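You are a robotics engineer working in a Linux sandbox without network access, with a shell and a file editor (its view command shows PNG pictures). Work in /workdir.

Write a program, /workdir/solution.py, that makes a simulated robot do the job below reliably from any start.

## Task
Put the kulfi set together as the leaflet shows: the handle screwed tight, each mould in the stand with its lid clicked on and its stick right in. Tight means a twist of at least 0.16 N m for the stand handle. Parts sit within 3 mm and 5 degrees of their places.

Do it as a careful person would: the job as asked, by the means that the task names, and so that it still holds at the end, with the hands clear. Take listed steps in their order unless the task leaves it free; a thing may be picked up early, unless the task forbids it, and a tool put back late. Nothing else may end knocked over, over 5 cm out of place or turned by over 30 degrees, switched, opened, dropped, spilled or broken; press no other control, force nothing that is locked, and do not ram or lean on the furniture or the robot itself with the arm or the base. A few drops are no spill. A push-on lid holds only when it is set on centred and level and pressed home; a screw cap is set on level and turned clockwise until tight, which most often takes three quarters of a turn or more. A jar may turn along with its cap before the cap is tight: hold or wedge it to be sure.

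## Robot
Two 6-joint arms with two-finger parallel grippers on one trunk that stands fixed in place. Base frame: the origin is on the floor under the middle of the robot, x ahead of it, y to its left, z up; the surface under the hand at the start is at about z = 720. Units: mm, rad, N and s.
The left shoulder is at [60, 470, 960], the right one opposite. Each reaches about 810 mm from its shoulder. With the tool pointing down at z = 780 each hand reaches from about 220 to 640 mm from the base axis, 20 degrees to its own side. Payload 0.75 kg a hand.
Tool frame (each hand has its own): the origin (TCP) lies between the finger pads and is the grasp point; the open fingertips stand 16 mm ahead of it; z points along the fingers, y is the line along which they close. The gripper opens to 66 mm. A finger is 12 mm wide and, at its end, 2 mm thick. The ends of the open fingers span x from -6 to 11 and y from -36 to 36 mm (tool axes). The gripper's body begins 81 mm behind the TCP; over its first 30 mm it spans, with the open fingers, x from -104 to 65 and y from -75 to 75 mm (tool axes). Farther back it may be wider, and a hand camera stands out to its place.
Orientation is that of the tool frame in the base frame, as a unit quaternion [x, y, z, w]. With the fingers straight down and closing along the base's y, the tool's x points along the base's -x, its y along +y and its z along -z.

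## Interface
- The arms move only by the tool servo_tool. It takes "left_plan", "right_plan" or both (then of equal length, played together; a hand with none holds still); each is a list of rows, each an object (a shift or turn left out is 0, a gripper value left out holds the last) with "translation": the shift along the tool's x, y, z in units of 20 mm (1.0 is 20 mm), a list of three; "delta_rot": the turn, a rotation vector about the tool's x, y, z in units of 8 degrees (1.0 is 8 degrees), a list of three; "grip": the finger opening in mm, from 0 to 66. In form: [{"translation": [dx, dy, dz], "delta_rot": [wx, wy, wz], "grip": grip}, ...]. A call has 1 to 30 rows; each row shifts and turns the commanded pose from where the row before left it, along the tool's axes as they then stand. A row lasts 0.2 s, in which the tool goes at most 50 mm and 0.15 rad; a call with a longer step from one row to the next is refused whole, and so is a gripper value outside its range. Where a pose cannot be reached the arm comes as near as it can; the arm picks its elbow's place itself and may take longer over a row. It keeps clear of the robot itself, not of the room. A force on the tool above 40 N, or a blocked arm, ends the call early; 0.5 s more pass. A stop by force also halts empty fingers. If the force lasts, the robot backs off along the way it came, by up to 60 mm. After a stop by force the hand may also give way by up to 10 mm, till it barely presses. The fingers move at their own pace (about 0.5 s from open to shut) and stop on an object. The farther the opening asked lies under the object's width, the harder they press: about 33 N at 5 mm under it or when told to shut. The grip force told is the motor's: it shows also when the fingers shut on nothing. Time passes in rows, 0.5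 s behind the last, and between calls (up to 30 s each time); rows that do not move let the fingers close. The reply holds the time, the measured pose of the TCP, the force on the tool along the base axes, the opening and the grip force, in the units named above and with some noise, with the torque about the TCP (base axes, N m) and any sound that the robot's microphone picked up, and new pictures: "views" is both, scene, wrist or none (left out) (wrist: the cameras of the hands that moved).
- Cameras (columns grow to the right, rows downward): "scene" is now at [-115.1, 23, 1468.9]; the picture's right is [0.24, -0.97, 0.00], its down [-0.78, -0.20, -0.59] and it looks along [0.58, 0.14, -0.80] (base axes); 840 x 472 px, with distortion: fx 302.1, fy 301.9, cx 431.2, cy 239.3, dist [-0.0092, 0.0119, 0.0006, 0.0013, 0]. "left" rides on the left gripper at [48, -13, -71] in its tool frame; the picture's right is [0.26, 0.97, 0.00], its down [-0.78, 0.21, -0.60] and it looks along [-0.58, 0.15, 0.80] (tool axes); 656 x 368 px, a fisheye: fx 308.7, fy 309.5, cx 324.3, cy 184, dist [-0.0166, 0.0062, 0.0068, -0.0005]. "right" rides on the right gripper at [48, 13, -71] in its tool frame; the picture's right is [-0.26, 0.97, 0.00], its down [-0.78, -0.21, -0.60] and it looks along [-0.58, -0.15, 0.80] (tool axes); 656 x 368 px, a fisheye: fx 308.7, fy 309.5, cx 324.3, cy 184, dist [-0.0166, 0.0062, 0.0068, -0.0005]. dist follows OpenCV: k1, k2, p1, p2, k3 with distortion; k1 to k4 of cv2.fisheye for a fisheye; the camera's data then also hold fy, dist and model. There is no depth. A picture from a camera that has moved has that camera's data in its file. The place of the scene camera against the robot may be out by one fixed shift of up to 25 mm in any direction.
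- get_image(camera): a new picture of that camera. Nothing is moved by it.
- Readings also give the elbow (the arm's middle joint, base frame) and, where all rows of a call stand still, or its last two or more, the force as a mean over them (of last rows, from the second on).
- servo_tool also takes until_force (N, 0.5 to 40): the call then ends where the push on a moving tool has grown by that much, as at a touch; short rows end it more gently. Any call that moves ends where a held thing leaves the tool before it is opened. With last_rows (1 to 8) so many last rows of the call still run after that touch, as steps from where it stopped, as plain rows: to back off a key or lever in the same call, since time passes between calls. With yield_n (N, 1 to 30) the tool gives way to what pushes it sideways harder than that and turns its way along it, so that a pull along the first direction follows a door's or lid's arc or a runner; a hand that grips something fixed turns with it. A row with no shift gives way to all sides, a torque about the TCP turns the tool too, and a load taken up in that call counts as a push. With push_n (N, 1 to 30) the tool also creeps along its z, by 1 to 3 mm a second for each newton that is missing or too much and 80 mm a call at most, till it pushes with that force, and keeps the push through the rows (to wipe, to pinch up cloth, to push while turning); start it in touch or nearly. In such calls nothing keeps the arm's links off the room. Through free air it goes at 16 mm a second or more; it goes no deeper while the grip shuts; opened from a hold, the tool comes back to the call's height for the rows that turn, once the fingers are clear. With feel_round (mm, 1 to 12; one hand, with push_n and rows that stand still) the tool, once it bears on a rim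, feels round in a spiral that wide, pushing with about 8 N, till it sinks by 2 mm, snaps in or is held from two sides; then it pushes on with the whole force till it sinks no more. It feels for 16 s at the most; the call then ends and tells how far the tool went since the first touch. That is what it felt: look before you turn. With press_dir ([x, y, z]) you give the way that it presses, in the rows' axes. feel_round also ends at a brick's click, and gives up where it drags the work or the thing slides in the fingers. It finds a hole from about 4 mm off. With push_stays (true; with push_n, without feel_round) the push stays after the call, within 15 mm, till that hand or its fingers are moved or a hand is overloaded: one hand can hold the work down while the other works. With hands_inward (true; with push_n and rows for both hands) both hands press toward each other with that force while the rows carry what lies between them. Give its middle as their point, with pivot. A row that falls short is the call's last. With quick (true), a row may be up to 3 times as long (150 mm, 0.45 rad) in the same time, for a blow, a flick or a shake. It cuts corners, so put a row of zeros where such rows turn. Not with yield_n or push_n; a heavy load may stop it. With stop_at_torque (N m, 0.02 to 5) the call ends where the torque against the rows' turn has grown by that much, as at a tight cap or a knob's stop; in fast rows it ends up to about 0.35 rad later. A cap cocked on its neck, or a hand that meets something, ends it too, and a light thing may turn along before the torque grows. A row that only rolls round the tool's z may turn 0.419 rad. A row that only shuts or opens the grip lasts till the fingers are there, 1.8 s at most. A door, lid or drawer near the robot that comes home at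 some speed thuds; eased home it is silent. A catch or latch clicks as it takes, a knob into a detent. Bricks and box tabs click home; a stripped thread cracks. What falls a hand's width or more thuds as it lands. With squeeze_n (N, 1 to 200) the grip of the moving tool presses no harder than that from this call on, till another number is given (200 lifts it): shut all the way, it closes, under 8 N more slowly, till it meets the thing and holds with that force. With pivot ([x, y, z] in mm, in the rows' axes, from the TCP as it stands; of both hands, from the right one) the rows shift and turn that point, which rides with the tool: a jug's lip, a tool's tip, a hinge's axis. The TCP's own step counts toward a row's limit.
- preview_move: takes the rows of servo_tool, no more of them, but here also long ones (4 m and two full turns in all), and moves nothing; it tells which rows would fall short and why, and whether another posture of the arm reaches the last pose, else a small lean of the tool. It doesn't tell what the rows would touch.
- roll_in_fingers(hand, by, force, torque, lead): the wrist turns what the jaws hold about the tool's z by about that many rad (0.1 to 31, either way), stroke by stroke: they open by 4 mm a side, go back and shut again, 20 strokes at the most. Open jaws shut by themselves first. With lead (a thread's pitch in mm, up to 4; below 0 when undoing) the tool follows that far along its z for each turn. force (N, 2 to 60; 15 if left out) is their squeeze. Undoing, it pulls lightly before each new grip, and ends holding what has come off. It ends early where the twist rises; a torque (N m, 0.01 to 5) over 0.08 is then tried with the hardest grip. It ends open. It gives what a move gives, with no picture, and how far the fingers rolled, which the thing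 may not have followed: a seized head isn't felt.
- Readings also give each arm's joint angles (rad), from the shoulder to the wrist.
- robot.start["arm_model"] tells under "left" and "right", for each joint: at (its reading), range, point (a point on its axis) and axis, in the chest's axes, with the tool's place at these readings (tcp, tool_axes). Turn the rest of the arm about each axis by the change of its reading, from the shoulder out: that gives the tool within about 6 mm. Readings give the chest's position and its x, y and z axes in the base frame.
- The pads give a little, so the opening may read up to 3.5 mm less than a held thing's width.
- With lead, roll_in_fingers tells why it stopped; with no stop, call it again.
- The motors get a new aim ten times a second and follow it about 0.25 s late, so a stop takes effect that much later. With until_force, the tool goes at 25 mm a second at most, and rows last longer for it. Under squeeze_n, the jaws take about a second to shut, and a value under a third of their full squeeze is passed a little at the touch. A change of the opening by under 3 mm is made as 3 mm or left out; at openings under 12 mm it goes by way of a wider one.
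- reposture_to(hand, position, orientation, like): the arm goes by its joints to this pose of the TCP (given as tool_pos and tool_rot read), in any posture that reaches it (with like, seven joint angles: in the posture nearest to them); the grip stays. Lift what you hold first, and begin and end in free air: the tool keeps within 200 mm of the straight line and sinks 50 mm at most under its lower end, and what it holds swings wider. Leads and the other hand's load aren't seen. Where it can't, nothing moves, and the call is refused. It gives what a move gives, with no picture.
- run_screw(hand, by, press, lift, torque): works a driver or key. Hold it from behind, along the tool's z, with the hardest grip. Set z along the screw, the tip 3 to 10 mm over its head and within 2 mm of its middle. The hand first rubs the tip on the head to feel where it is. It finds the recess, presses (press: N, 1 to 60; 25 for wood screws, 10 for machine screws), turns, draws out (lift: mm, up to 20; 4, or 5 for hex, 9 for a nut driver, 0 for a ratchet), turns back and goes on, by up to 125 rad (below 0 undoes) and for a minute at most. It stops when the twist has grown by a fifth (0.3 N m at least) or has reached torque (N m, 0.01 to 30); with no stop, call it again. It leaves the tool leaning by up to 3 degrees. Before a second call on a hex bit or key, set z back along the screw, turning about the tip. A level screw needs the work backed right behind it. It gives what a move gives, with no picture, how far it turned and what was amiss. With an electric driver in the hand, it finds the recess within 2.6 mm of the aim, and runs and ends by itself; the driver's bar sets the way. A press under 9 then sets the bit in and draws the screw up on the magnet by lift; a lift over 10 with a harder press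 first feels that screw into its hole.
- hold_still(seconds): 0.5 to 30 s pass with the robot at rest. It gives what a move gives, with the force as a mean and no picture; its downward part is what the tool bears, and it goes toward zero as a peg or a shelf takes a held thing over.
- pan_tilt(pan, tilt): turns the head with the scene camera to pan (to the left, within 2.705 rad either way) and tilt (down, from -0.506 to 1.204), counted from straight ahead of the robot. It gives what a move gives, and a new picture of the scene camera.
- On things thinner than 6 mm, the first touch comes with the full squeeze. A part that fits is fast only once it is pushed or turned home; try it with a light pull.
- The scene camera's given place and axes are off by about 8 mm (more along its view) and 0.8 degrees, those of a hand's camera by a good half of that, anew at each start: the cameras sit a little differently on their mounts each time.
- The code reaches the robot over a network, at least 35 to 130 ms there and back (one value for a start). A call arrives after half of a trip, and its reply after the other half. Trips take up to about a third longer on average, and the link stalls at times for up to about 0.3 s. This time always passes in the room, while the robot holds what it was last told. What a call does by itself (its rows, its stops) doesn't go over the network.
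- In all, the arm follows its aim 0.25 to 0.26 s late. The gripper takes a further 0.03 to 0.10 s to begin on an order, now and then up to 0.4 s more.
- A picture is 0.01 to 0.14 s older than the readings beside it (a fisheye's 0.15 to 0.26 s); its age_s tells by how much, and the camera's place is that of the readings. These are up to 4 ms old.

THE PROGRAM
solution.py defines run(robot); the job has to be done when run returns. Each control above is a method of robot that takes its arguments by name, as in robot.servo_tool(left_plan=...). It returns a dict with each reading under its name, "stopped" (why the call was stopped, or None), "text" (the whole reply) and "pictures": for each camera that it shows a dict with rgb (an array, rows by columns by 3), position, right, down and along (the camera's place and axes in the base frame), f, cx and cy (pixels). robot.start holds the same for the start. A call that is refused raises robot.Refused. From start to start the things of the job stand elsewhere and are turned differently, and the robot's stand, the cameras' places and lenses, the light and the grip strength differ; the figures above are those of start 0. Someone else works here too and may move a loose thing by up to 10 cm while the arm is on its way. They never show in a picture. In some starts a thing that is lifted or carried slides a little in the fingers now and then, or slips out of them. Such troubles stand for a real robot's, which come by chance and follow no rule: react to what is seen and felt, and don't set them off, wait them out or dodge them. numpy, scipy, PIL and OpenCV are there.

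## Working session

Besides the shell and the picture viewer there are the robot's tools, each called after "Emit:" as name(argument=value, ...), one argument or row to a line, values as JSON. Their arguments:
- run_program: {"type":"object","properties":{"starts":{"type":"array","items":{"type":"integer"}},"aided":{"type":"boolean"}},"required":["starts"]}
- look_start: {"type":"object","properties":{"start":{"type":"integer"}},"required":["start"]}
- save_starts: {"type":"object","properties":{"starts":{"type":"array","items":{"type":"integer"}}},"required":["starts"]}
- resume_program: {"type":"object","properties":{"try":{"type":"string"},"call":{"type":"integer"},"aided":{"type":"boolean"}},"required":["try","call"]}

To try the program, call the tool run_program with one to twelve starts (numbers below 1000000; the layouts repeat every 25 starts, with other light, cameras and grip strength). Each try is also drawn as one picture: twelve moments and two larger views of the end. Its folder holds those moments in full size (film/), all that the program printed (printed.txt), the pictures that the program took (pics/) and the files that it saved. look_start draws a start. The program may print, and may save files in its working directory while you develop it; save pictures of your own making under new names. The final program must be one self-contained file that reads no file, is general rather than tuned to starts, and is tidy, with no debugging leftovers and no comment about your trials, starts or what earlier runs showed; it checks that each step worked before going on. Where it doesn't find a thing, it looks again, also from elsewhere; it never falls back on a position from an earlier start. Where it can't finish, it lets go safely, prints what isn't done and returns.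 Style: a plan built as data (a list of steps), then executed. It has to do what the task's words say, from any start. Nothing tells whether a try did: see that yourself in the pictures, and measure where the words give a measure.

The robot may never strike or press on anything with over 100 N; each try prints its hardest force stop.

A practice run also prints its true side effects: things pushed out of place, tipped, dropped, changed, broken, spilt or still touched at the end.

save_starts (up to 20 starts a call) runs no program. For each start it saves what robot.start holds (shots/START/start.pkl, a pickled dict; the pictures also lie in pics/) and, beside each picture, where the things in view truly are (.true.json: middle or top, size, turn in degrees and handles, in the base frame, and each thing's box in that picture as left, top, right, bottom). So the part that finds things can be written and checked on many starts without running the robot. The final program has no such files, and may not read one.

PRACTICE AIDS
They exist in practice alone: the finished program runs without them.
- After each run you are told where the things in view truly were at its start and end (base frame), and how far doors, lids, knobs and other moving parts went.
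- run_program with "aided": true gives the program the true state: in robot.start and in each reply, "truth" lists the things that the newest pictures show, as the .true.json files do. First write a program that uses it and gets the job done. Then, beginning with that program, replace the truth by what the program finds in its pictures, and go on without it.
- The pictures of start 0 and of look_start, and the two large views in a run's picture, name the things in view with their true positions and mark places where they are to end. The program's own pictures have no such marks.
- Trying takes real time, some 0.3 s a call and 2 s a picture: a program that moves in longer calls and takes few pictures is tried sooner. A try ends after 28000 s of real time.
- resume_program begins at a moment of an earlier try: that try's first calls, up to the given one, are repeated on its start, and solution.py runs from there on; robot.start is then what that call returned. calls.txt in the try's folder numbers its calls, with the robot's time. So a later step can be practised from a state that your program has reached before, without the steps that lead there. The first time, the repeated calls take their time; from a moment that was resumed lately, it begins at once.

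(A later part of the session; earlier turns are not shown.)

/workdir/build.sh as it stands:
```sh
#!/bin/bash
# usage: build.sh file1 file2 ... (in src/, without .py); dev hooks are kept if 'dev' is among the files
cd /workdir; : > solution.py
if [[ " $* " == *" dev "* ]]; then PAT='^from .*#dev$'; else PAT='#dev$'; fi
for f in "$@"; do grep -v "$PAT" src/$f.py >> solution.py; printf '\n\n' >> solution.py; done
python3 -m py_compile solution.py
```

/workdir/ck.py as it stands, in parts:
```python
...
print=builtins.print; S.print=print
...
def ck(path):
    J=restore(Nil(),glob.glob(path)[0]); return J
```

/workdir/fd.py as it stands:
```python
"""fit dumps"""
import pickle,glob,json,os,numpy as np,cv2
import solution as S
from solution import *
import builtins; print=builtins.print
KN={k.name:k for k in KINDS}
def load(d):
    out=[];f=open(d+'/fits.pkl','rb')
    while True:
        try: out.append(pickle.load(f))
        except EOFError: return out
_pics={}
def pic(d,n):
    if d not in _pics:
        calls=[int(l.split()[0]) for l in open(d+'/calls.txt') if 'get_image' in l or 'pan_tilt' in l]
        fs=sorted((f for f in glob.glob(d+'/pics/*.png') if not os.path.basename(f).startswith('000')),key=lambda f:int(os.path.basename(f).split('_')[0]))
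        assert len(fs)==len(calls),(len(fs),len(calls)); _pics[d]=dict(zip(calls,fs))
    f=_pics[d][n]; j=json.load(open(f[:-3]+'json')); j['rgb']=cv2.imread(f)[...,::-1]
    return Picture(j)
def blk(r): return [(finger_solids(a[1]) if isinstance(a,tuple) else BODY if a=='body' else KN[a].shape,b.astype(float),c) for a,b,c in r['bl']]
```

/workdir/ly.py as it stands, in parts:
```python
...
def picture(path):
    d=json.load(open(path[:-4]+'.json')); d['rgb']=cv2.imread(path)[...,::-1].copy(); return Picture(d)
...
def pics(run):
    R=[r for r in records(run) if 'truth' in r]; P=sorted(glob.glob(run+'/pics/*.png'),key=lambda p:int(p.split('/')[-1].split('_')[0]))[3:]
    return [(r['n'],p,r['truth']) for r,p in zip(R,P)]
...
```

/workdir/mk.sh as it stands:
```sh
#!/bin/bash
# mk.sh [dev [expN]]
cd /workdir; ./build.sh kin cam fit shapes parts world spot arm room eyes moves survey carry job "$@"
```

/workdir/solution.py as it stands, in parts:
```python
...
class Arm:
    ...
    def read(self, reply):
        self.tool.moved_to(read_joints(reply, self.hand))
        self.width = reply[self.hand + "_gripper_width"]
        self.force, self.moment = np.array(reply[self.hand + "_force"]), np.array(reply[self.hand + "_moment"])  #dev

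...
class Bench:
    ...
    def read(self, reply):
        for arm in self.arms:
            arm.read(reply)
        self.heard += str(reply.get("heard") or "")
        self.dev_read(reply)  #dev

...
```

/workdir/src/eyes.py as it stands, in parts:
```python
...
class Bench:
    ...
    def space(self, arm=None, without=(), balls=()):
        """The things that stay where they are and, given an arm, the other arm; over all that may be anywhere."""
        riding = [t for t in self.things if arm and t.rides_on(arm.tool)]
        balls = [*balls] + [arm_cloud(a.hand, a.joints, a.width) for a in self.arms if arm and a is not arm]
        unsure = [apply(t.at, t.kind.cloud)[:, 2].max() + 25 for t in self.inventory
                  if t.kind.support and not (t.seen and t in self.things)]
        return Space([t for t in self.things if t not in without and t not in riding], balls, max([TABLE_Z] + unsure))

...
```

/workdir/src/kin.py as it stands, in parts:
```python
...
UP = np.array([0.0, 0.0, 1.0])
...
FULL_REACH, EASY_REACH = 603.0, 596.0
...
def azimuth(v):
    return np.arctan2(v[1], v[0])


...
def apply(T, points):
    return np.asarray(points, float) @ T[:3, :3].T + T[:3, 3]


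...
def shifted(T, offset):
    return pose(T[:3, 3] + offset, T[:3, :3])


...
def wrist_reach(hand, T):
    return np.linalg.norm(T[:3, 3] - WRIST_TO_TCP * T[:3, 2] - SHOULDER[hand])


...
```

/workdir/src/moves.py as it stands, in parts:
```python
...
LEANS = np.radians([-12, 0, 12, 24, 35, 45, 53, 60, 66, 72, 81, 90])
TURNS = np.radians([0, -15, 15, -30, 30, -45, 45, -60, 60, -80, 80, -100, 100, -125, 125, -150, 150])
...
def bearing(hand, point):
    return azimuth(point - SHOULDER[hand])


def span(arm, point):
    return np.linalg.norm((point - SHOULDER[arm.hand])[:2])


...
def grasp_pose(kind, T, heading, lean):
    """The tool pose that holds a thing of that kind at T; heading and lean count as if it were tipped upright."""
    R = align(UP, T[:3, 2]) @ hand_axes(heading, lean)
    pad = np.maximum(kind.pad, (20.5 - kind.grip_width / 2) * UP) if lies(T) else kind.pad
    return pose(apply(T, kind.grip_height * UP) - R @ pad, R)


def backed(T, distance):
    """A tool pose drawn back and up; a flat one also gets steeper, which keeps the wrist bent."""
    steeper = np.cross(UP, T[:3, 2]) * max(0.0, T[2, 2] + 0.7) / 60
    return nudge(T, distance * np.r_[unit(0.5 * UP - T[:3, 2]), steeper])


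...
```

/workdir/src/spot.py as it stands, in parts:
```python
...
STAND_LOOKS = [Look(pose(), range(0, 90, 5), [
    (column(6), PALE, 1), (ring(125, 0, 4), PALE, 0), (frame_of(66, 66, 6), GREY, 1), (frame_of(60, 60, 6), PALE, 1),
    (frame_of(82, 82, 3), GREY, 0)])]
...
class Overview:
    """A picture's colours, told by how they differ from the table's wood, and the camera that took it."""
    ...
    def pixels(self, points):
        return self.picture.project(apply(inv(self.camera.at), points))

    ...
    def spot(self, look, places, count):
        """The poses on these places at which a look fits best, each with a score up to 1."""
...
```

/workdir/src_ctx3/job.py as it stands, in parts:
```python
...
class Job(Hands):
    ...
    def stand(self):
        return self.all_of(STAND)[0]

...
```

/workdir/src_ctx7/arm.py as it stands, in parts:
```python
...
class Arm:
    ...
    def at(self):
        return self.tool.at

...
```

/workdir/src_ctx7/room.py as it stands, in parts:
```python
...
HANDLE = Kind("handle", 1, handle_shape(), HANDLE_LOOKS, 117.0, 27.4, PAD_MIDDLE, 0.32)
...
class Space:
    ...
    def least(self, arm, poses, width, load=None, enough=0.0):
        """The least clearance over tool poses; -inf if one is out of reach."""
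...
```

```bash
cd /workdir && cat src/room.py src/dev.py src/exp14.py; cat dry.py; cat ck.py
```

```text
from arm import *  #dev
from scipy.sparse.csgraph import dijkstra  #dev
# ---------------------------------------------------------------- things, and free ways between them

PAD_MIDDLE, PAD_END = np.array([0.5, 0.0, 4.0]), np.array([1.5, 0.0, 13.0])


class Kind:
    """What all things of one sort have in common.

    They are held with the pad point (tool axes) at grip_height, where they are grip_width wide;
    support is the share of their edges that a picture has to show.
    """

    def __init__(self, name, count, shape, looks, grip_height=0.0, grip_width=0.0, pad=PAD_MIDDLE, support=None):
        self.name, self.count, self.shape, self.looks, self.support = name, count, shape, looks, support
        self.grip_height, self.grip_width, self.pad = grip_height, grip_width, pad
        rings = [np.array([x, y, z]) + r * spokes(int(4 + 0.7 * r)) for x, y, r0, z0, r1, z1, _ in shape.cones
                 for r, z in np.linspace((r0, z0), (r1, z1), int(2 + (z1 - z0) / 12))]
        points = np.vstack([shape.edges[:, :3]] + rings)
        self.cloud = points[np.unique(np.round(points / 5), axis=0, return_index=True)[1]]
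        self.radius, self.height = np.hypot(points[:, 0], points[:, 1]).max(), points[:, 2].max()


STAND = Kind("stand", 1, stand_shape(), STAND_LOOKS, 62.0, 6.0, PAD_END, 0.4)
HANDLE = Kind("handle", 1, handle_shape(), HANDLE_LOOKS, 117.0, 27.4, PAD_MIDDLE, 0.32)
MOULD = Kind("mould", 4, mould_shape(), MOULD_LOOKS, 82.0, 42.0, PAD_MIDDLE, 0.29)
LID = Kind("lid", 4, lid_shape(), LID_LOOKS, 20.5, 16.8, PAD_END, 0.35)
STICK = Kind("stick", 4, stick_shape(), STICK_LOOKS, 100.0, 12.8, PAD_MIDDLE, 0.38)
BLOCK = Kind("stick block", 1, block_shape(), BLOCK_LOOKS, 30.0)
LEAFLET = Kind("leaflet", 1, leaflet_shape(), LEAFLET_LOOKS)
KINDS = (STAND, HANDLE, MOULD, LID, STICK, BLOCK, LEAFLET)


class Thing:
    """A thing that has yet to be found, or is at the place of its frame."""

    def __init__(self, world, kind):
        self.kind, self.frame = kind, Frame(world, world.table, np.eye(4), FIXED)
        self.found, self.seen = False, False

    @property
    def at(self):
        return self.frame.at

    def rides_on(self, frame):
        above = self.frame
        while above is not None and above is not frame:
            above = getattr(above, "parent", None)
        return above is frame


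FINGER = finger_solids(0.0).hulls[:2]
BODY = gripper_body()
BODY_CORNERS = np.vstack([box(*spans) for spans in GRIPPER_BOXES])
BODY_EDGES = np.vstack([box(*[np.linspace(*span, 9) if i == k else span for i, span in enumerate(spans)])
                        for spans in GRIPPER_BOXES for k in range(3)])
PLATFORM_FRONT, PLATFORM_TOP = 180.0, 838.0
PLATFORM = Shape()
PLATFORM.hull(box((-400, PLATFORM_FRONT), (-700, 700), (0, PLATFORM_TOP)))


def platform_gap(points):
    """The distance to the platform that the arms stand on."""
    return np.maximum(points[:, 0] - PLATFORM_FRONT, points[:, 2] - PLATFORM_TOP).min()


def arm_cloud(hand, q, width):
    """Balls (centre and radius) that cover an arm with room to spare."""
    T, joints, _ = chain(hand, q)
    fingers = [(0, side * (width / 2 + out), z) for side in (1, -1) for out, z in ((0, 10), (8, -15), (16, -45))]
    hand_points = apply(T, np.vstack([BODY_CORNERS, fingers]))
    links = np.vstack([np.linspace(joints[2], joints[3], 8), np.linspace(joints[3], apply(T, (0, 0, -110)), 3)])
    return np.vstack([np.insert(hand_points, 3, 35.0, axis=1), np.insert(links, 3, 75.0, axis=1)])


class Space:
    """What an arm has to keep clear of: a floor, some things and further balls."""

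    def __init__(self, things, balls=(), floor=TABLE_Z):
        self.floor = floor
        self.balls = np.vstack([np.insert(apply(t.at, t.kind.cloud), 3, 0.0, axis=1) for t in things]
                               + list(balls) + [np.zeros((1, 4))])

    def clearance(self, arm, q, width, load=None):
        """The least distance to the arm, its fingers at that opening and a load (kind, pose in the tool)."""
        T, joints, _ = chain(arm.hand, q)
        body, tips = apply(T, BODY_EDGES), box([2], (-width / 2, width / 2), [17])
        off, forearm = self.balls[:, :3] - joints[2], unit(joints[3] - joints[2])
        off -= np.outer(np.clip(off @ forearm, 0, FOREARM), forearm)
        gaps = [(np.linalg.norm(off, axis=1) - self.balls[:, 3]).min() - 40,
                body[:, 2].min() - self.floor, apply(T, tips)[:, 2].min() - self.floor + 6,
                platform_gap(apply(T, tips)) - 10]
        if platform_gap(body) < 50:
            gaps += [platform_gap(body) + 8, platform_gap(apply(forward(arm.hand, arm.tool.motor_joints(q)), BODY_EDGES))]
        points = (self.balls[:, :3] - T[:3, 3]) @ T[:3, :3]
        near = np.linalg.norm(points - (0, 0, -60), axis=1) - self.balls[:, 3] < 220
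        if near.any():
            points, radii = points[near], self.balls[near, 3]
            folded = np.column_stack([points[:, 0], np.abs(points[:, 1]) - width / 2, points[:, 2]])
            for hulls, at in ((BODY.hulls, points), (FINGER, folded)):
                gaps += [((at @ planes[:, :3].T + planes[:, 3]).max(1) - radii).min() for planes in hulls]
            if load:
                x, y, z = apply(inv(load[1]), points).T
                gaps.append((np.max([np.hypot(x, y) - load[0].radius, -z, z - load[0].height], axis=0) - radii).min())
        if load:
            carried_points = apply(T @ load[1], load[0].cloud)
            gaps += [carried_points[:, 2].min() - self.floor, platform_gap(carried_points)]
        return min(gaps)

    def least(self, arm, poses, width, load=None, enough=0.0):
        """The least clearance over tool poses; -inf if one is out of reach."""
        joints = [inverse(arm.hand, T, EASY_REACH) for T in poses]
        gap = np.inf if all(q is not None for q in joints) else -np.inf
        for q in joints:
            if gap > enough:
                gap = min(gap, self.clearance(arm, q, width, load))
        return gap


JOINT_TRAVEL = np.array([550.0, 550.0, 400.0, 200.0, 250.0, 200.0])


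def joint_steps(a, b, length):
    return np.linspace(a, b, 2 + int(np.linalg.norm((b - a) * JOINT_TRAVEL) / length))[1:]


def route(space, arm, start, goal, width, load, distance=18.0):
    """Corners of a short way in joint space that keeps its distance from everything, but for its ends."""
    def clearance(q):
        return space.clearance(arm, q, width, load)

    def clear(q):
        slack = [gap - 1 + distance / 120 * max(0.0, np.linalg.norm((q - end) * JOINT_TRAVEL) - 25) for end, gap in ends]
        return clearance(q) >= min(distance, *slack)

    ends = [(q, clearance(q)) for q in (start, goal)]
    detours = [shifted(forward(arm.hand, q), up * UP + rot_z(q[0]) @ (-back, aside, 0)) for q in (start, goal)
               for up in (0, 45, 100, 170) for back in (0, 50, 130, 220) for aside in (0, -90, 90)]
    nodes = [start, goal] + [q for q in (inverse(arm.hand, T, EASY_REACH) for T in detours) if q is not None]
    spots = np.array(nodes) * JOINT_TRAVEL
    cost, checked = np.linalg.norm(spots[:, None] - spots, axis=2) + 30, set()
    for i in range(2, len(nodes)):
        if not clear(nodes[i]):
            cost[i] = cost[:, i] = 0
    while True:
        lengths, before = dijkstra(cost, indices=1, return_predecessors=True)
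        if not np.isfinite(lengths[0]):
            if distance > 8:
                return route(space, arm, start, goal, width, load, 8.0)
            raise NoWay("the %s arm finds no free way" % arm.hand)
        way = [0]
        while way[-1] != 1:
            way.append(before[way[-1]])
        for i, j in zip(way, way[1:]):
            if (i, j) not in checked and not all(map(clear, joint_steps(nodes[i], nodes[j], 12.0))):
                cost[i, j] = cost[j, i] = 0
                break
            checked.add((i, j))
        else:
            return [nodes[i] for i in way]
import pickle,time
np.set_printoptions(precision=2,suppress=True,linewidth=170)
TRUE_KINDS={'kulfi stand':STAND,'kulfi mould':MOULD,'kulfi stick':STICK,'mould lid':LID,'stand handle':HANDLE}
class Counted:
    def __init__(s,r,n=0): s.r=r; s.n=n; s.start=r.start; s.Refused=r.Refused; s.truth=r.start.get('truth'); s.t=0
    def __getattr__(s,k):
        if k.startswith('__') or k=='r': raise AttributeError(k)
        f=getattr(s.r,k)
        def g(**a):
            s.n+=1; r=f(**a); s.t=r.get('time',s.t)
            if r.get('pictures'): s.truth=r.get('truth'); pickle.dump(dict(n=s.n,truth=s.truth),_DUMP); s.pic=list(r['pictures'].values())[0]
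            return r
        return g
    def __getstate__(s): return dict(n=s.n)
def _names(): return {id(v):k for k,v in globals().items() if (isinstance(v,type) and v.__module__==Counted.__module__) or isinstance(v,Kind)}
def checkpoint(L,name):
    N=_names()
    class P(pickle.Pickler):
        def persistent_id(s,o): return N.get(id(o))
    if L.table_view: L.table_view.maps=None
    if name in ('s07','s09','s11','s16'): L.robot.get_image(camera='scene')
    P(open('%s_%d.ck'%(name,L.robot.n),'wb')).dump(L); print('  CHECKPOINT',name,'call',L.robot.n,'t',L.robot.t)
def restore(robot,path):
    class U(pickle.Unpickler):
        def persistent_load(s,k): return globals()[k]
    L=U(open(path,'rb')).load(); L.robot.__init__(robot,L.robot.n); return L
DEV={}
def dev_job(j): return j
def dev_read(s,r):
    x={k:v for k,v in r.items() if not k.startswith(('left','right','chest','head')) and k not in('stopped','text','time','truth','pictures')}
    if x: print('  EXTRA',s.robot.n,x)
def dev_move(A,d,rest):
    f=sys._getframe(2); pickle.dump(dict(d,n=A.robot.n,t=A.robot.t,q=A.tool.q,a=solve(A.hand,A.aim),rest=rest,by=f.f_code.co_name,free=f.f_locals.get('free'),held=A.held and A.held.kind.name,F=np.r_[A.force,A.moment],w=A.width),_DUMP)
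def dev_picture(s,P,arm):
    DEV['im']=cv2.resize(P.rgb[...,::-1],None,fx=2,fy=2,interpolation=cv2.INTER_CUBIC); DEV['out']=[]
def dev_fit(s,P,t,f,good,T,cov,camera):
    back=inv(camera.at)
    bl=[(('finger',round(a.width)),back@a.at,1.0) for a in s.arms]+[('body',back@a.at,1.0) for a in s.arms if a.camera is not camera]+[(o.kind.name,back@o.at,0.3) for o in s.things if o is not t]
    pickle.dump(dict(n=s.robot.n,hand=camera.parent.hand,kind=t.kind.name,id=s.inventory.index(t),T=T,cov=cov,bl=[(a,b.astype(np.float32),c) for a,b,c in bl],fit=f.T,good=good,held=isinstance(t.frame.parent,Tool),on=t.rides_on(s.stand.frame),cam=camera.at,seen=t.seen,sup=f.support,count=f.count,luck=f.luck,sur=f.surprise),_DUMP); _DUMP.flush()
    DEV['out'].append((t,good,'%s%s n%d s%.2f-%.2f x%.0f'%(t.kind.name,'' if good else '!!',f.count,f.support,f.luck,f.surprise)))
    uv=P.project(apply(f.T,f.line.points))
    for p,g in zip(uv,f.share.sum(1)>0.4): cv2.circle(DEV['im'],tuple(np.round(((p+0.5)*2-0.5)*16).astype(int)),10,((0,255,0) if good else (0,255,255)) if g else (0,0,255),-1,cv2.LINE_AA,4)
def dev_looked(s,arm,wanted):
    h=arm.hand if arm else 'scene'
    cv2.imwrite('o%04d_%s.jpg'%(s.robot.n,h),DEV['im'],[1,80])
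    print('  look',s.robot.n,h,'; '.join(x for t,g,x in DEV['out'] if t in wanted or t.kind is STAND),'|',' '.join(x.replace(' ',',') for t,g,x in DEV['out'] if t not in wanted and t.kind is not STAND and not g))
def true(s,t):
    c=apply(t.at,t.kind.height/2*UP); L=[x for x in s.robot.truth or [] if TRUE_KINDS.get(x['name']) is t.kind]
    if not L: return None
    x=min(L,key=lambda x:np.linalg.norm(np.array(x['centre'])-c)); return 'TRUE',x['centre'],x['yaw'],x['tilt'],x['foot_top_z'],'est',c.round(1).tolist(),round(float(np.degrees(np.arccos(min(1,t.at[2,2])))),1)
def state(s,A,tag):
    print(tag,'t',s.robot.t,'tcp',A.at[:3,3],'F',A.force,'M',A.moment,'w',A.width,'lag',(A.lag()*1e3).round(0))
for f in (dev_read,dev_picture,dev_fit,dev_looked,true,state): setattr(Bench,f.__name__,f)
import builtins,sys,io
_LOG=open('log.txt','w'); _DUMP=open('fits.pkl','wb')
def print(*a,**k):
    builtins.print(*a,file=_LOG,**k); _LOG.flush()
_run=run
def run(robot):
    try: _run(robot)
    finally:
        L=open('log.txt').read().split('\n')
        builtins.print('\n'.join([l[:130] for l in L if l.startswith(('TROUBLE','Not done','The kulfi','NO SNAP'))][:7]))
_take=Carrier.take; _N=Counter()
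def take(J,way):
    _take(J,way); kind=way.thing.kind; _N[kind]+=1; arm=way.arm
    rng=np.random.default_rng(int(way.thing.at[0,3]*100))
    if _N[kind]=={HANDLE:1,MOULD:2,STICK:3,LID:9}[kind]:
        out=unit((arm.at[:3,3]-SHOULDER[arm.hand])*(1,1,0)); a=rng.uniform(0,6.3)
        with suppress(NoWay): J.travel(arm,nudge(arm.at,np.r_[10*UP-out*(130 if kind is STICK else 20),0.25*np.array([np.cos(a),np.sin(a),0])]))
        arm.grip(66); arm.send([],rest=5); arm.grip(0)
        raise Trouble('DROPPED')
Carrier.take=take
"""offline dry run of the planning with a perfect arm and no pictures"""
import sys,time,pickle,traceback,io,contextlib
import numpy as np
import solution as S
from solution import *
from t14 import truth
class Fake:
    class Refused(Exception): pass
    def __init__(s,n):
        s.start=pickle.load(open(f'shots/{n}/start.pkl','rb')); s.start['truth']=list({(t['name'],tuple(t['centre'])):t for m in (n%25,n%25+25,n%25+50) for t in truth(m)}.values()); s.t=0
        s.aim={h:forward(h,read_joints(s.start,h)) for h in HANDS}; s.w=dict.fromkeys(HANDS,66.); s.q={h:solve(h,s.aim[h]) for h in HANDS}; s.rolls=0
    def reply(s,**k):
        r=dict(stopped=None,time=round(s.t,1)); r.update(k)
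        for h in HANDS:
            T,P,_=chain(h,s.q[h]); r.update({h+'_tool_pos':T[:3,3],h+'_tool_rot':Rotation.from_matrix(T[:3,:3]).as_quat(),h+'_joint angles':np.insert(s.q[h]*MIRROR[h],2,0),h+'_elbow':P[2],h+'_gripper_width':s.w[h],h+'_force':[0,0,0],h+'_moment':[0,0,0.5*(s.rolls>=2)]})
        return r
    def reposture_to(s,hand,**k): s.aim[hand]=forward(hand,s.q[hand]); s.t+=1; return s.reply()
    def get_image(s,camera): return dict(pictures={camera:s.start['pictures'][camera]})
    def pan_tilt(s,**k): return s.reply()
    def servo_tool(s,**k):
        for h in HANDS:
            for r in k.get(h+'_plan',[]):
                w=np.radians(8)*np.array(r.get('delta_rot',[0,0,0.])); assert np.linalg.norm(w)<0.15 or (np.abs(w[:2]).max()<1e-6 and not any(r['translation'])),r
                s.aim[h]=s.aim[h]@pose(20*np.array(r['translation']),rot(w)); g=gravity_torques(h,s.q[h]); a=solve(h,s.aim[h])-SAG_PER_LOAD*g; F=FRICTION+FRICTION_PER_LOAD*abs(g); s.q[h]=np.clip(s.q[h],a-F,a+F); s.t+=0.2
                if 'grip' in r:
                    s.w[h]=r['grip']
                    if r['grip']==0:
                        p=forward(h,s.q[h])[:3,3]; t=min(s.J.things,key=lambda t:np.linalg.norm(apply(t.at,t.kind.grip_height*UP)-p)); s.w[h]=t.kind.grip_width-1
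        s.t+=0.6
        if 'stop_at_torque' in k:
            s.rolls+=1
            if s.rolls>=2: s.J.handle.frame.T[2,3]=HUB_TOP; return s.reply(stopped='torque')
        return s.reply(heard='snap')
def look(s,arm,*w):
    s.robot.r.pics=getattr(s.robot.r,'pics',0)+1
    for t in w: t.seen=True
    return [True]*len(w)
def spot(s,look,places,count=8):
    out=[]
    for t in R.start['truth']:
        k={**TRUE_KINDS,'stick block':BLOCK,'leaflet':LEAFLET}.get(t['name'])
        if k and look is k.looks[0]:
            T=pose([*t['centre'][:2],720],rot_z(np.radians(t['yaw']+90*(k is LEAFLET))))@pose([-96*(k is LEAFLET),0,0])@look.rest; out.append((0.9,T))
    return out or [(0.9,pose([760,0,720]))]*(look is LEAFLET.looks[0])
Overview.spot=spot; import builtins; S.print=print=builtins.print; run=S._run
Bench.look=look; Bench.dev_read=lambda s,r:None; S.checkpoint=lambda *a:None
init=Job.__init__
def init2(s,r): init(s,r); r.r.J=s
Job.__init__=init2
for n in map(int,sys.argv[1:]):
    R=Fake(n); t=time.time(); o=io.StringIO()
    with contextlib.redirect_stdout(o):
        try: run(R)
        except Exception as e: print('FAIL',repr(e)); print(''.join('FAIL '+l+'\n' for l in traceback.format_exc().split('\n')[-12:] if 'File' in l))
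    print('==',n,'cpu %.0f robot %.0f pics %d'%(time.time()-t,R.t,getattr(R,'pics',0)))
    print(' | '.join(l.replace('CHOOSE ','').replace('lean ','').replace('pick ','').replace('put ','').replace('left','L').replace('right','R') for l in o.getvalue().split('\n') if l.startswith(('CHOOSE','STAND','FAIL','TROUBLE','Not done'))))
import pickle,glob,numpy as np,solution as S,builtins
from solution import *
print=builtins.print; S.print=print
class Nil:
    start={}; Refused=Exception
def ck(path):
    J=restore(Nil(),glob.glob(path)[0]); return J
```

```bash
cd /workdir && ./mk.sh dev && ls -d runs/030*; grep -n "TROUBLE\|spot\|CHECKPOINT" runs/030_start56/log.txt | cut -c1-190 | sed -n 14,70p
```

```text
runs/030_start56
runs/030_start61
runs/030_start62
runs/030_start66
runs/030_start68
runs/030_start69
14:  spot stick 2 ('TRUE', [505.0, -176.0, 785.0], -73.0, 2, [728.0, 842.0], 'est', [530.0, -172.0, 785.0], 0.0)
15:  spot stick 3 ('TRUE', [490.0, -128.0, 785.0], -73.0, 2, [728.0, 842.0], 'est', [515.3, -121.3, 785.0], 0.0)
16:  spot stick block 0 None
17:  spot leaflet 0 None
27:  CHECKPOINT s01 call 24 t 58.7
50:TROUBLE 56 t 105.6 set the handle on the stand: DROPPED
51:  CHECKPOINT s00 call 56 t 105.6
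53:  spot handle 0 ('TRUE', [625.0, 322.0, 733.0], -21.0, 90, [716.0, 751.0], 'est', [633.6, 316.6, 733.1], 89.6)
55:  CHECKPOINT s01 call 65 t 127.3
66:TROUBLE 81 t 155.9 set the handle on the stand: the right camera finds no place to look from
67:  CHECKPOINT s00 call 81 t 155.9
68:  CHECKPOINT s01 call 81 t 155.9
78:TROUBLE 96 t 189.9 set the handle on the stand: the handle does not go in
79:  CHECKPOINT s00 call 96 t 189.9
80:  CHECKPOINT s01 call 96 t 189.9
94:  CHECKPOINT s02 call 112 t 207.8
124:  CHECKPOINT s03 call 169 t 335.5
151:  CHECKPOINT s04 call 203 t 387.6
154:TROUBLE 205 t 391.9 put mould 2 in the stand: the mould is not where it was
155:  CHECKPOINT s00 call 205 t 391.9
156:  spot mould 4 ('TRUE', [392.0, 383.0, 765.0], -168.0, 0, [720.0, 810.0], 'est', [648.0, 620.0, 765.3], 0.0)
160:  spot mould 5 ('TRUE', [392.0, 383.0, 765.0], -168.0, 0, [720.0, 810.0], 'est', [722.0, 680.0, 765.3], 0.0)
163:  spot mould 6 ('TRUE', [392.0, 383.0, 765.0], -168.0, 0, [720.0, 810.0], 'est', [754.0, 705.6, 765.3], 0.0)
166:  spot mould 7 ('TRUE', [392.0, 383.0, 765.0], -168.0, 0, [720.0, 810.0], 'est', [684.0, 647.0, 765.3], 0.0)
169:  spot mould 11 ('TRUE', [434.0, 194.0, 773.0], -36.0, 0, [728.0, 818.0], 'est', [612.3, -16.5, 737.4], 84.0)
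172:  spot mould 12 ('TRUE', [434.0, 194.0, 773.0], -36.0, 0, [728.0, 818.0], 'est', [612.0, -13.0, 737.2], 84.1)
175:  spot mould 13 ('TRUE', [434.0, 194.0, 773.0], -36.0, 0, [728.0, 818.0], 'est', [629.3, -46.8, 737.3], 84.0)
178:  spot mould 3 ('TRUE', [392.0, 383.0, 765.0], -168.0, 0, [720.0, 810.0], 'est', [341.9, 601.9, 737.3], 84.1)
179:  spot mould 4 ('TRUE', [392.0, 383.0, 765.0], -168.0, 0, [720.0, 810.0], 'est', [407.7, 335.3, 737.2], 84.1)
180:  spot mould 5 ('TRUE', [434.0, 194.0, 773.0], -36.0, 0, [728.0, 818.0], 'est', [291.9, 158.2, 737.1], 84.0)
181:  spot mould 7 ('TRUE', [392.0, 383.0, 765.0], -168.0, 0, [720.0, 810.0], 'est', [315.9, 588.9, 737.3], 84.1)
182:  spot mould 8 ('TRUE', [392.0, 383.0, 765.0], -168.0, 0, [720.0, 810.0], 'est', [334.4, 595.7, 737.3], 84.0)
183:  spot mould 0 ('TRUE', [434.0, 194.0, 773.0], -36.0, 0, [728.0, 818.0], 'est', [302.0, -456.0, 764.5], 0.0)
184:  spot mould 1 ('TRUE', [434.0, 194.0, 773.0], -36.0, 0, [728.0, 818.0], 'est', [878.0, -672.0, 764.7], 0.0)
185:  spot mould 2 ('TRUE', [434.0, 194.0, 773.0], -36.0, 0, [728.0, 818.0], 'est', [411.7, -333.9, 737.0], 84.0)
186:  spot mould 3 ('TRUE', [434.0, 194.0, 773.0], -36.0, 0, [728.0, 818.0], 'est', [291.5, -149.3, 737.0], 84.1)
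187:  spot mould 4 ('TRUE', [434.0, 194.0, 773.0], -36.0, 0, [728.0, 818.0], 'est', [408.8, -301.4, 737.0], 84.0)
188:  spot mould 5 ('TRUE', [434.0, 194.0, 773.0], -36.0, 0, [728.0, 818.0], 'est', [546.0, -308.0, 764.7], 0.0)
189:  spot mould 6 ('TRUE', [434.0, 194.0, 773.0], -36.0, 0, [728.0, 818.0], 'est', [316.0, -569.0, 736.8], 84.0)
190:  spot mould 7 ('TRUE', [434.0, 194.0, 773.0], -36.0, 0, [728.0, 818.0], 'est', [391.2, -311.1, 737.0], 84.1)
191:  spot mould 8 ('TRUE', [434.0, 194.0, 773.0], -36.0, 0, [728.0, 818.0], 'est', [385.3, -313.8, 737.0], 84.0)
192:  spot mould 9 ('TRUE', [434.0, 194.0, 773.0], -36.0, 0, [728.0, 818.0], 'est', [289.8, -144.3, 737.0], 84.0)
193:  spot mould 10 ('TRUE', [434.0, 194.0, 773.0], -36.0, 0, [728.0, 818.0], 'est', [382.8, -312.6, 737.0], 84.0)
194:  spot mould 0 ('TRUE', [434.0, 194.0, 773.0], -36.0, 0, [728.0, 818.0], 'est', [622.9, -5.8, 737.2], 84.0)
195:  spot mould 1 ('TRUE', [434.0, 194.0, 773.0], -36.0, 0, [728.0, 818.0], 'est', [629.7, 31.8, 737.2], 84.0)
196:  spot mould 2 ('TRUE', [447.0, 263.0, 765.0], -162.0, 0, [720.0, 810.0], 'est', [825.0, 497.2, 737.5], 84.1)
197:  spot mould 3 ('TRUE', [434.0, 194.0, 773.0], -36.0, 0, [728.0, 818.0], 'est', [630.1, 32.9, 737.2], 84.1)
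198:  spot mould 4 ('TRUE', [392.0, 383.0, 765.0], -168.0, 0, [720.0, 810.0], 'est', [259.5, 260.5, 737.1], 84.0)
199:  spot mould 5 ('TRUE', [392.0, 383.0, 765.0], -168.0, 0, [720.0, 810.0], 'est', [793.5, 508.7, 737.5], 84.1)
200:  spot mould 6 ('TRUE', [447.0, 263.0, 765.0], -162.0, 0, [720.0, 810.0], 'est', [825.2, 501.0, 737.5], 84.1)
201:  spot mould 7 ('TRUE', [392.0, 383.0, 765.0], -168.0, 0, [720.0, 810.0], 'est', [257.6, 267.7, 737.1], 84.1)
202:  spot mould 0 ('TRUE', [434.0, 194.0, 773.0], -36.0, 0, [728.0, 818.0], 'est', [750.0, -16.0, 764.9], 0.0)
203:  spot mould 1 ('TRUE', [434.0, 194.0, 773.0], -36.0, 0, [728.0, 818.0], 'est', [244.0, -184.0, 764.6], 0.0)
204:  spot mould 2 ('TRUE', [434.0, 194.0, 773.0], -36.0, 0, [728.0, 818.0], 'est', [473.2, -304.6, 737.0], 84.1)
205:  spot mould 4 ('TRUE', [434.0, 194.0, 773.0], -36.0, 0, [728.0, 818.0], 'est', [530.0, -472.0, 764.6], 0.0)
206:  spot mould 5 ('TRUE', [434.0, 194.0, 773.0], -36.0, 0, [728.0, 818.0], 'est', [669.1, -205.9, 737.1], 84.0)
207:  spot mould 6 ('TRUE', [434.0, 194.0, 773.0], -36.0, 0, [728.0, 818.0], 'est', [450.0, -320.5, 737.0], 84.0)
```

```bash
cd /workdir && cat > t45.py <<'E'
from ck import *
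import sys,re
for n in (66,68,69,61,62):
    fs=sorted(glob.glob(f'runs/030_start{n}/s01_*.ck'),key=lambda f:int(re.findall(r'_(\d+)\.ck',f)[0]))
    J=ck(fs[1]); h=J.handle; T=h.at
    print(n,fs[1],'foot',T[:3,3],'axis',T[:3,2],'knob',apply(T,117*UP),'stand',J.stand.at[:2,3])
    sp=J.space(without=[h])
    for arm in J.arms:
        out=[]
        for lean in LEANS:
            for tu in TURNS:
                g=grasp_pose(HANDLE,T,azimuth(T[:3,2])+tu,lean)
                r=wrist_reach(arm.hand,g)
                if r<EASY_REACH:
                    poses=[g,backed(g,30),backed(g,70),shifted(g,25*UP)]
                    gaps=[sp.least(arm,[p],47.4) for p in poses]
                    out.append((round(min(gaps),1),round(np.degrees(lean)),round(np.degrees(tu)),np.round(gaps,1).tolist(),g[:3,2].round(2).tolist()))
        print('  ',arm.hand,'span %.0f'%span(arm,apply(T,117*UP)),'bearing %.0f az %.0f'%(np.degrees(bearing(arm.hand,apply(T,117*UP))),np.degrees(azimuth(T[:3,2]))),sorted(out,reverse=True)[:2])
E
python3 t45.py | sed 's/np.float64//g'
```

```text
66 runs/030_start66/s01_54.ck foot [553.91  33.97 729.81] axis [0.56 0.83 0.01] knob [619.73 130.7  730.48] stand [ 358.06 -121.93]
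   left span 655 bearing -31 az 56 [((-2.9), 66, -30, [-2.9, 24.2, 33.8, 22.1], [0.15, -0.59, -0.79]), ((-3.4), 72, -30, [-3.4, 24.2, 33.7, 21.6], [0.22, -0.52, -0.83])]
   right span 821 bearing 47 az 56 []
68 runs/030_start68/s01_87.ck foot [500.89 415.34 733.58] axis [0.1  0.99 0.01] knob [512.61 531.75 734.35] stand [519.  189.7]
   left span 457 bearing 8 az 84 [((13.1), 53, 0, [13.1, 40.3, 76.7, 38.1], [-0.06, -0.59, -0.8]), ((12.2), 60, 0, [12.2, 40.4, 78.1, 37.2], [-0.05, -0.49, -0.87])]
   right span 1099 bearing 66 az 84 []Traceback (most recent call last):
  File "/workdir/t45.py", line 5, in <module>
    J=ck(fs[1]); h=J.handle; T=h.at
         ~~^^^
IndexError: list index out of range
```

```bash
cd /workdir && ./mk.sh && cat > unused.py <<'E'
import ast,collections,re
src=open('solution.py').read(); tree=ast.parse(src)
load=collections.Counter(); defs=[]
for n in ast.walk(tree):
    if isinstance(n,ast.Name): (load.update([n.id]) if isinstance(n.ctx,ast.Load) else defs.append((n.id,n.lineno)))
    elif isinstance(n,ast.Attribute): (load.update([n.attr]) if isinstance(n.ctx,ast.Load) else defs.append((n.attr,n.lineno)))
    elif isinstance(n,(ast.FunctionDef,ast.ClassDef)): defs.append((n.name,n.lineno))
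    elif isinstance(n,ast.alias): defs.append((n.asname or n.name,n.lineno))
print('unused',sorted({d for d in defs if not load[d[0]] and d[0] not in('_','__init__')}))
for f in ast.walk(tree):
    if isinstance(f,ast.FunctionDef):
        used={n.id for n in ast.walk(f) if isinstance(n,ast.Name) and isinstance(n.ctx,ast.Load)}
        st={n.id for n in ast.walk(f) if isinstance(n,ast.Name) and isinstance(n.ctx,ast.Store)}
        un=[a.arg for a in f.args.args if a.arg not in used]+[s for s in st if s not in used and s!='_']
        if un: print(f.name,un)
top=[t.id for n in tree.body if isinstance(n,ast.Assign) for x in n.targets for t in ast.walk(x) if isinstance(t,ast.Name)]+[n.name for n in tree.body if isinstance(n,(ast.FunctionDef,ast.ClassDef))]
print('twice',[k for k,v in collections.Counter(top).items() if v>1])
for f in ast.walk(tree):
    if isinstance(f,ast.FunctionDef):
        st={n.id for n in ast.walk(f) if isinstance(n,ast.Name) and isinstance(n.ctx,ast.Store)}|{a.arg for a in f.args.args}
        if st&set(top): print('shadows',f.name,st&set(top))
L=src.split('\n'); print(len(L),'lines; long:',[(i+1,len(l)) for i,l in enumerate(L) if len(l)>120])
print([l.strip() for l in L if 'print(' in l or 'open(' in l])
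E
python3 unused.py
```

```text
unused [('inner', 502), ('possible', 342), ('rays', 207), ('run', 2126)]
finger_edges ['inner', 'back']
relative ['self']
view_pose ['self']
take_along ['self']
let_go ['self']
expect_in ['self']
twice []
shadows hides {'nearest'}
2147 lines; long: [(287, 121), (792, 126), (832, 122), (1155, 122), (1194, 121), (1281, 122), (1286, 121), (1456, 122), (1596, 121), (1610, 122), (1664, 124), (1678, 122), (1751, 122), (1786, 125), (1883, 127), (1893, 122), (2014, 121), (2116, 126)]
['print(self.lose(arm.held, "has slipped out of the fingers"))', 'print("Not done:", "; ".join(step.goal for step in plan if not step.is_done()))', 'print("%s: %s" % (step.goal, trouble))', 'print("The kulfi set is put together.")']
```

```bash
cd /workdir; ls runs/027_start54/ | grep -v "^o0" | tr '\n' ' '; ls runs/027_start54/pics | grep scene; cat ly.py | head -40
```

```text
calls.txt film film.png fits.pkl log.txt pics printed.txt solution.py 000_scene.json
000_scene.png
007_scene.json
007_scene.png
008_scene.json
008_scene.png
343_scene.json
343_scene.png
419_scene.json
419_scene.png
512_scene.json
512_scene.png
677_scene.json
677_scene.png
from ck import *
import json,cv2
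from fd import load
def picture(path):
    d=json.load(open(path[:-4]+'.json')); d['rgb']=cv2.imread(path)[...,::-1].copy(); return Picture(d)
def records(run):
    f=open(run+'/fits.pkl','rb'); out=[]
    while True:
        try: out.append(pickle.load(f))
        except Exception: return out
def pics(run):
    R=[r for r in records(run) if 'truth' in r]; P=sorted(glob.glob(run+'/pics/*.png'),key=lambda p:int(p.split('/')[-1].split('_')[0]))[3:]
    return [(r['n'],p,r['truth']) for r,p in zip(R,P)]
RUNS=sorted(glob.glob('runs/028_*')+glob.glob('runs/029_*'))
def case(run):
    J=ck(run+'/drop_*.ck'); n,p,tr=[x for x in pics(run) if x[0]==J.robot.n][0]
    V=Overview(picture(p),J.head,J.places)
    return J,V,[t for t in tr if t['tilt']>45]
if __name__=='__main__':
    tiles=[]
    for run in RUNS:
        J,V,L=case(run)
        for t in L:
            u,v=V.pixels(np.array([t['centre']]))[0].astype(int); print(run[-11:],t['name'],t['centre'],t['yaw'],t['tilt'],t['foot_top_z'])
            tiles.append(cv2.resize(V.picture.rgb[v-32:v+32,u-32:u+32,::-1],None,fx=3,fy=3,interpolation=cv2.INTER_CUBIC))
    while len(tiles)%6: tiles.append(0*tiles[0])
    cv2.imwrite('v/ly.png',np.vstack([np.hstack(tiles[i:i+6]) for i in range(0,len(tiles),6)]))
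```

```bash
cd /workdir && ./mk.sh dev && cat > t46.py <<'E'
from ly import *
import sys
def cases():
    out=[]
    for run in sorted(glob.glob('runs/027_*')):
        P=pics(run)
        for s in ('s07','s09','s11','s16'):
            f=glob.glob(f'{run}/{s}_*.ck')
            if not f: continue
            J=ck(f[0]); p=[x for x in P if x[0]==J.robot.n][0][1]
            V=Overview(picture(p),J.head,J.places); out.append((run[-2:],s,J,V))
    return out
def test(C,looks,show=True):
    tiles=[]
    for run,s,J,V in C:
        hits=[(sc,T) for l in looks for sc,T in V.spot(l,J.places,5)]; hits.sort(key=first,reverse=True)
        d=[np.linalg.norm((T-J.stand.at)[:2,3]) for _,T in hits]
        k=[i for i,x in enumerate(d) if x<15]
        ang=lambda T:(np.degrees(azimuth(T[:3,0])-azimuth(J.stand.at[:3,0]))+45)%90-45
        print(run,s,('#%d %.2f d%.0f a%.0f'%(k[0],hits[k[0]][0],d[k[0]],ang(hits[k[0]][1])) if k else 'none').ljust(18),end=' | ' if s!='s16' else '\n')
        u,v=V.pixels(J.stand.at[None,:3,3]+40*UP)[0].astype(int)
        tiles.append(cv2.resize(V.picture.rgb[v-55:v+55,u-55:u+55,::-1],None,fx=1.5,fy=1.5,interpolation=cv2.INTER_CUBIC))
    while len(tiles)%8: tiles.append(0*tiles[0])
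    cv2.imwrite('v/ly.png',np.vstack([np.hstack(tiles[i:i+8]) for i in range(0,len(tiles),8)]))
if __name__=='__main__': test(cases(),STAND_LOOKS)
E
python3 t46.py
```

```text
65 s07 none               | 65 s09 none               | 65 s11 #0 0.57 d4 a-1     | 65 s16 none              
```

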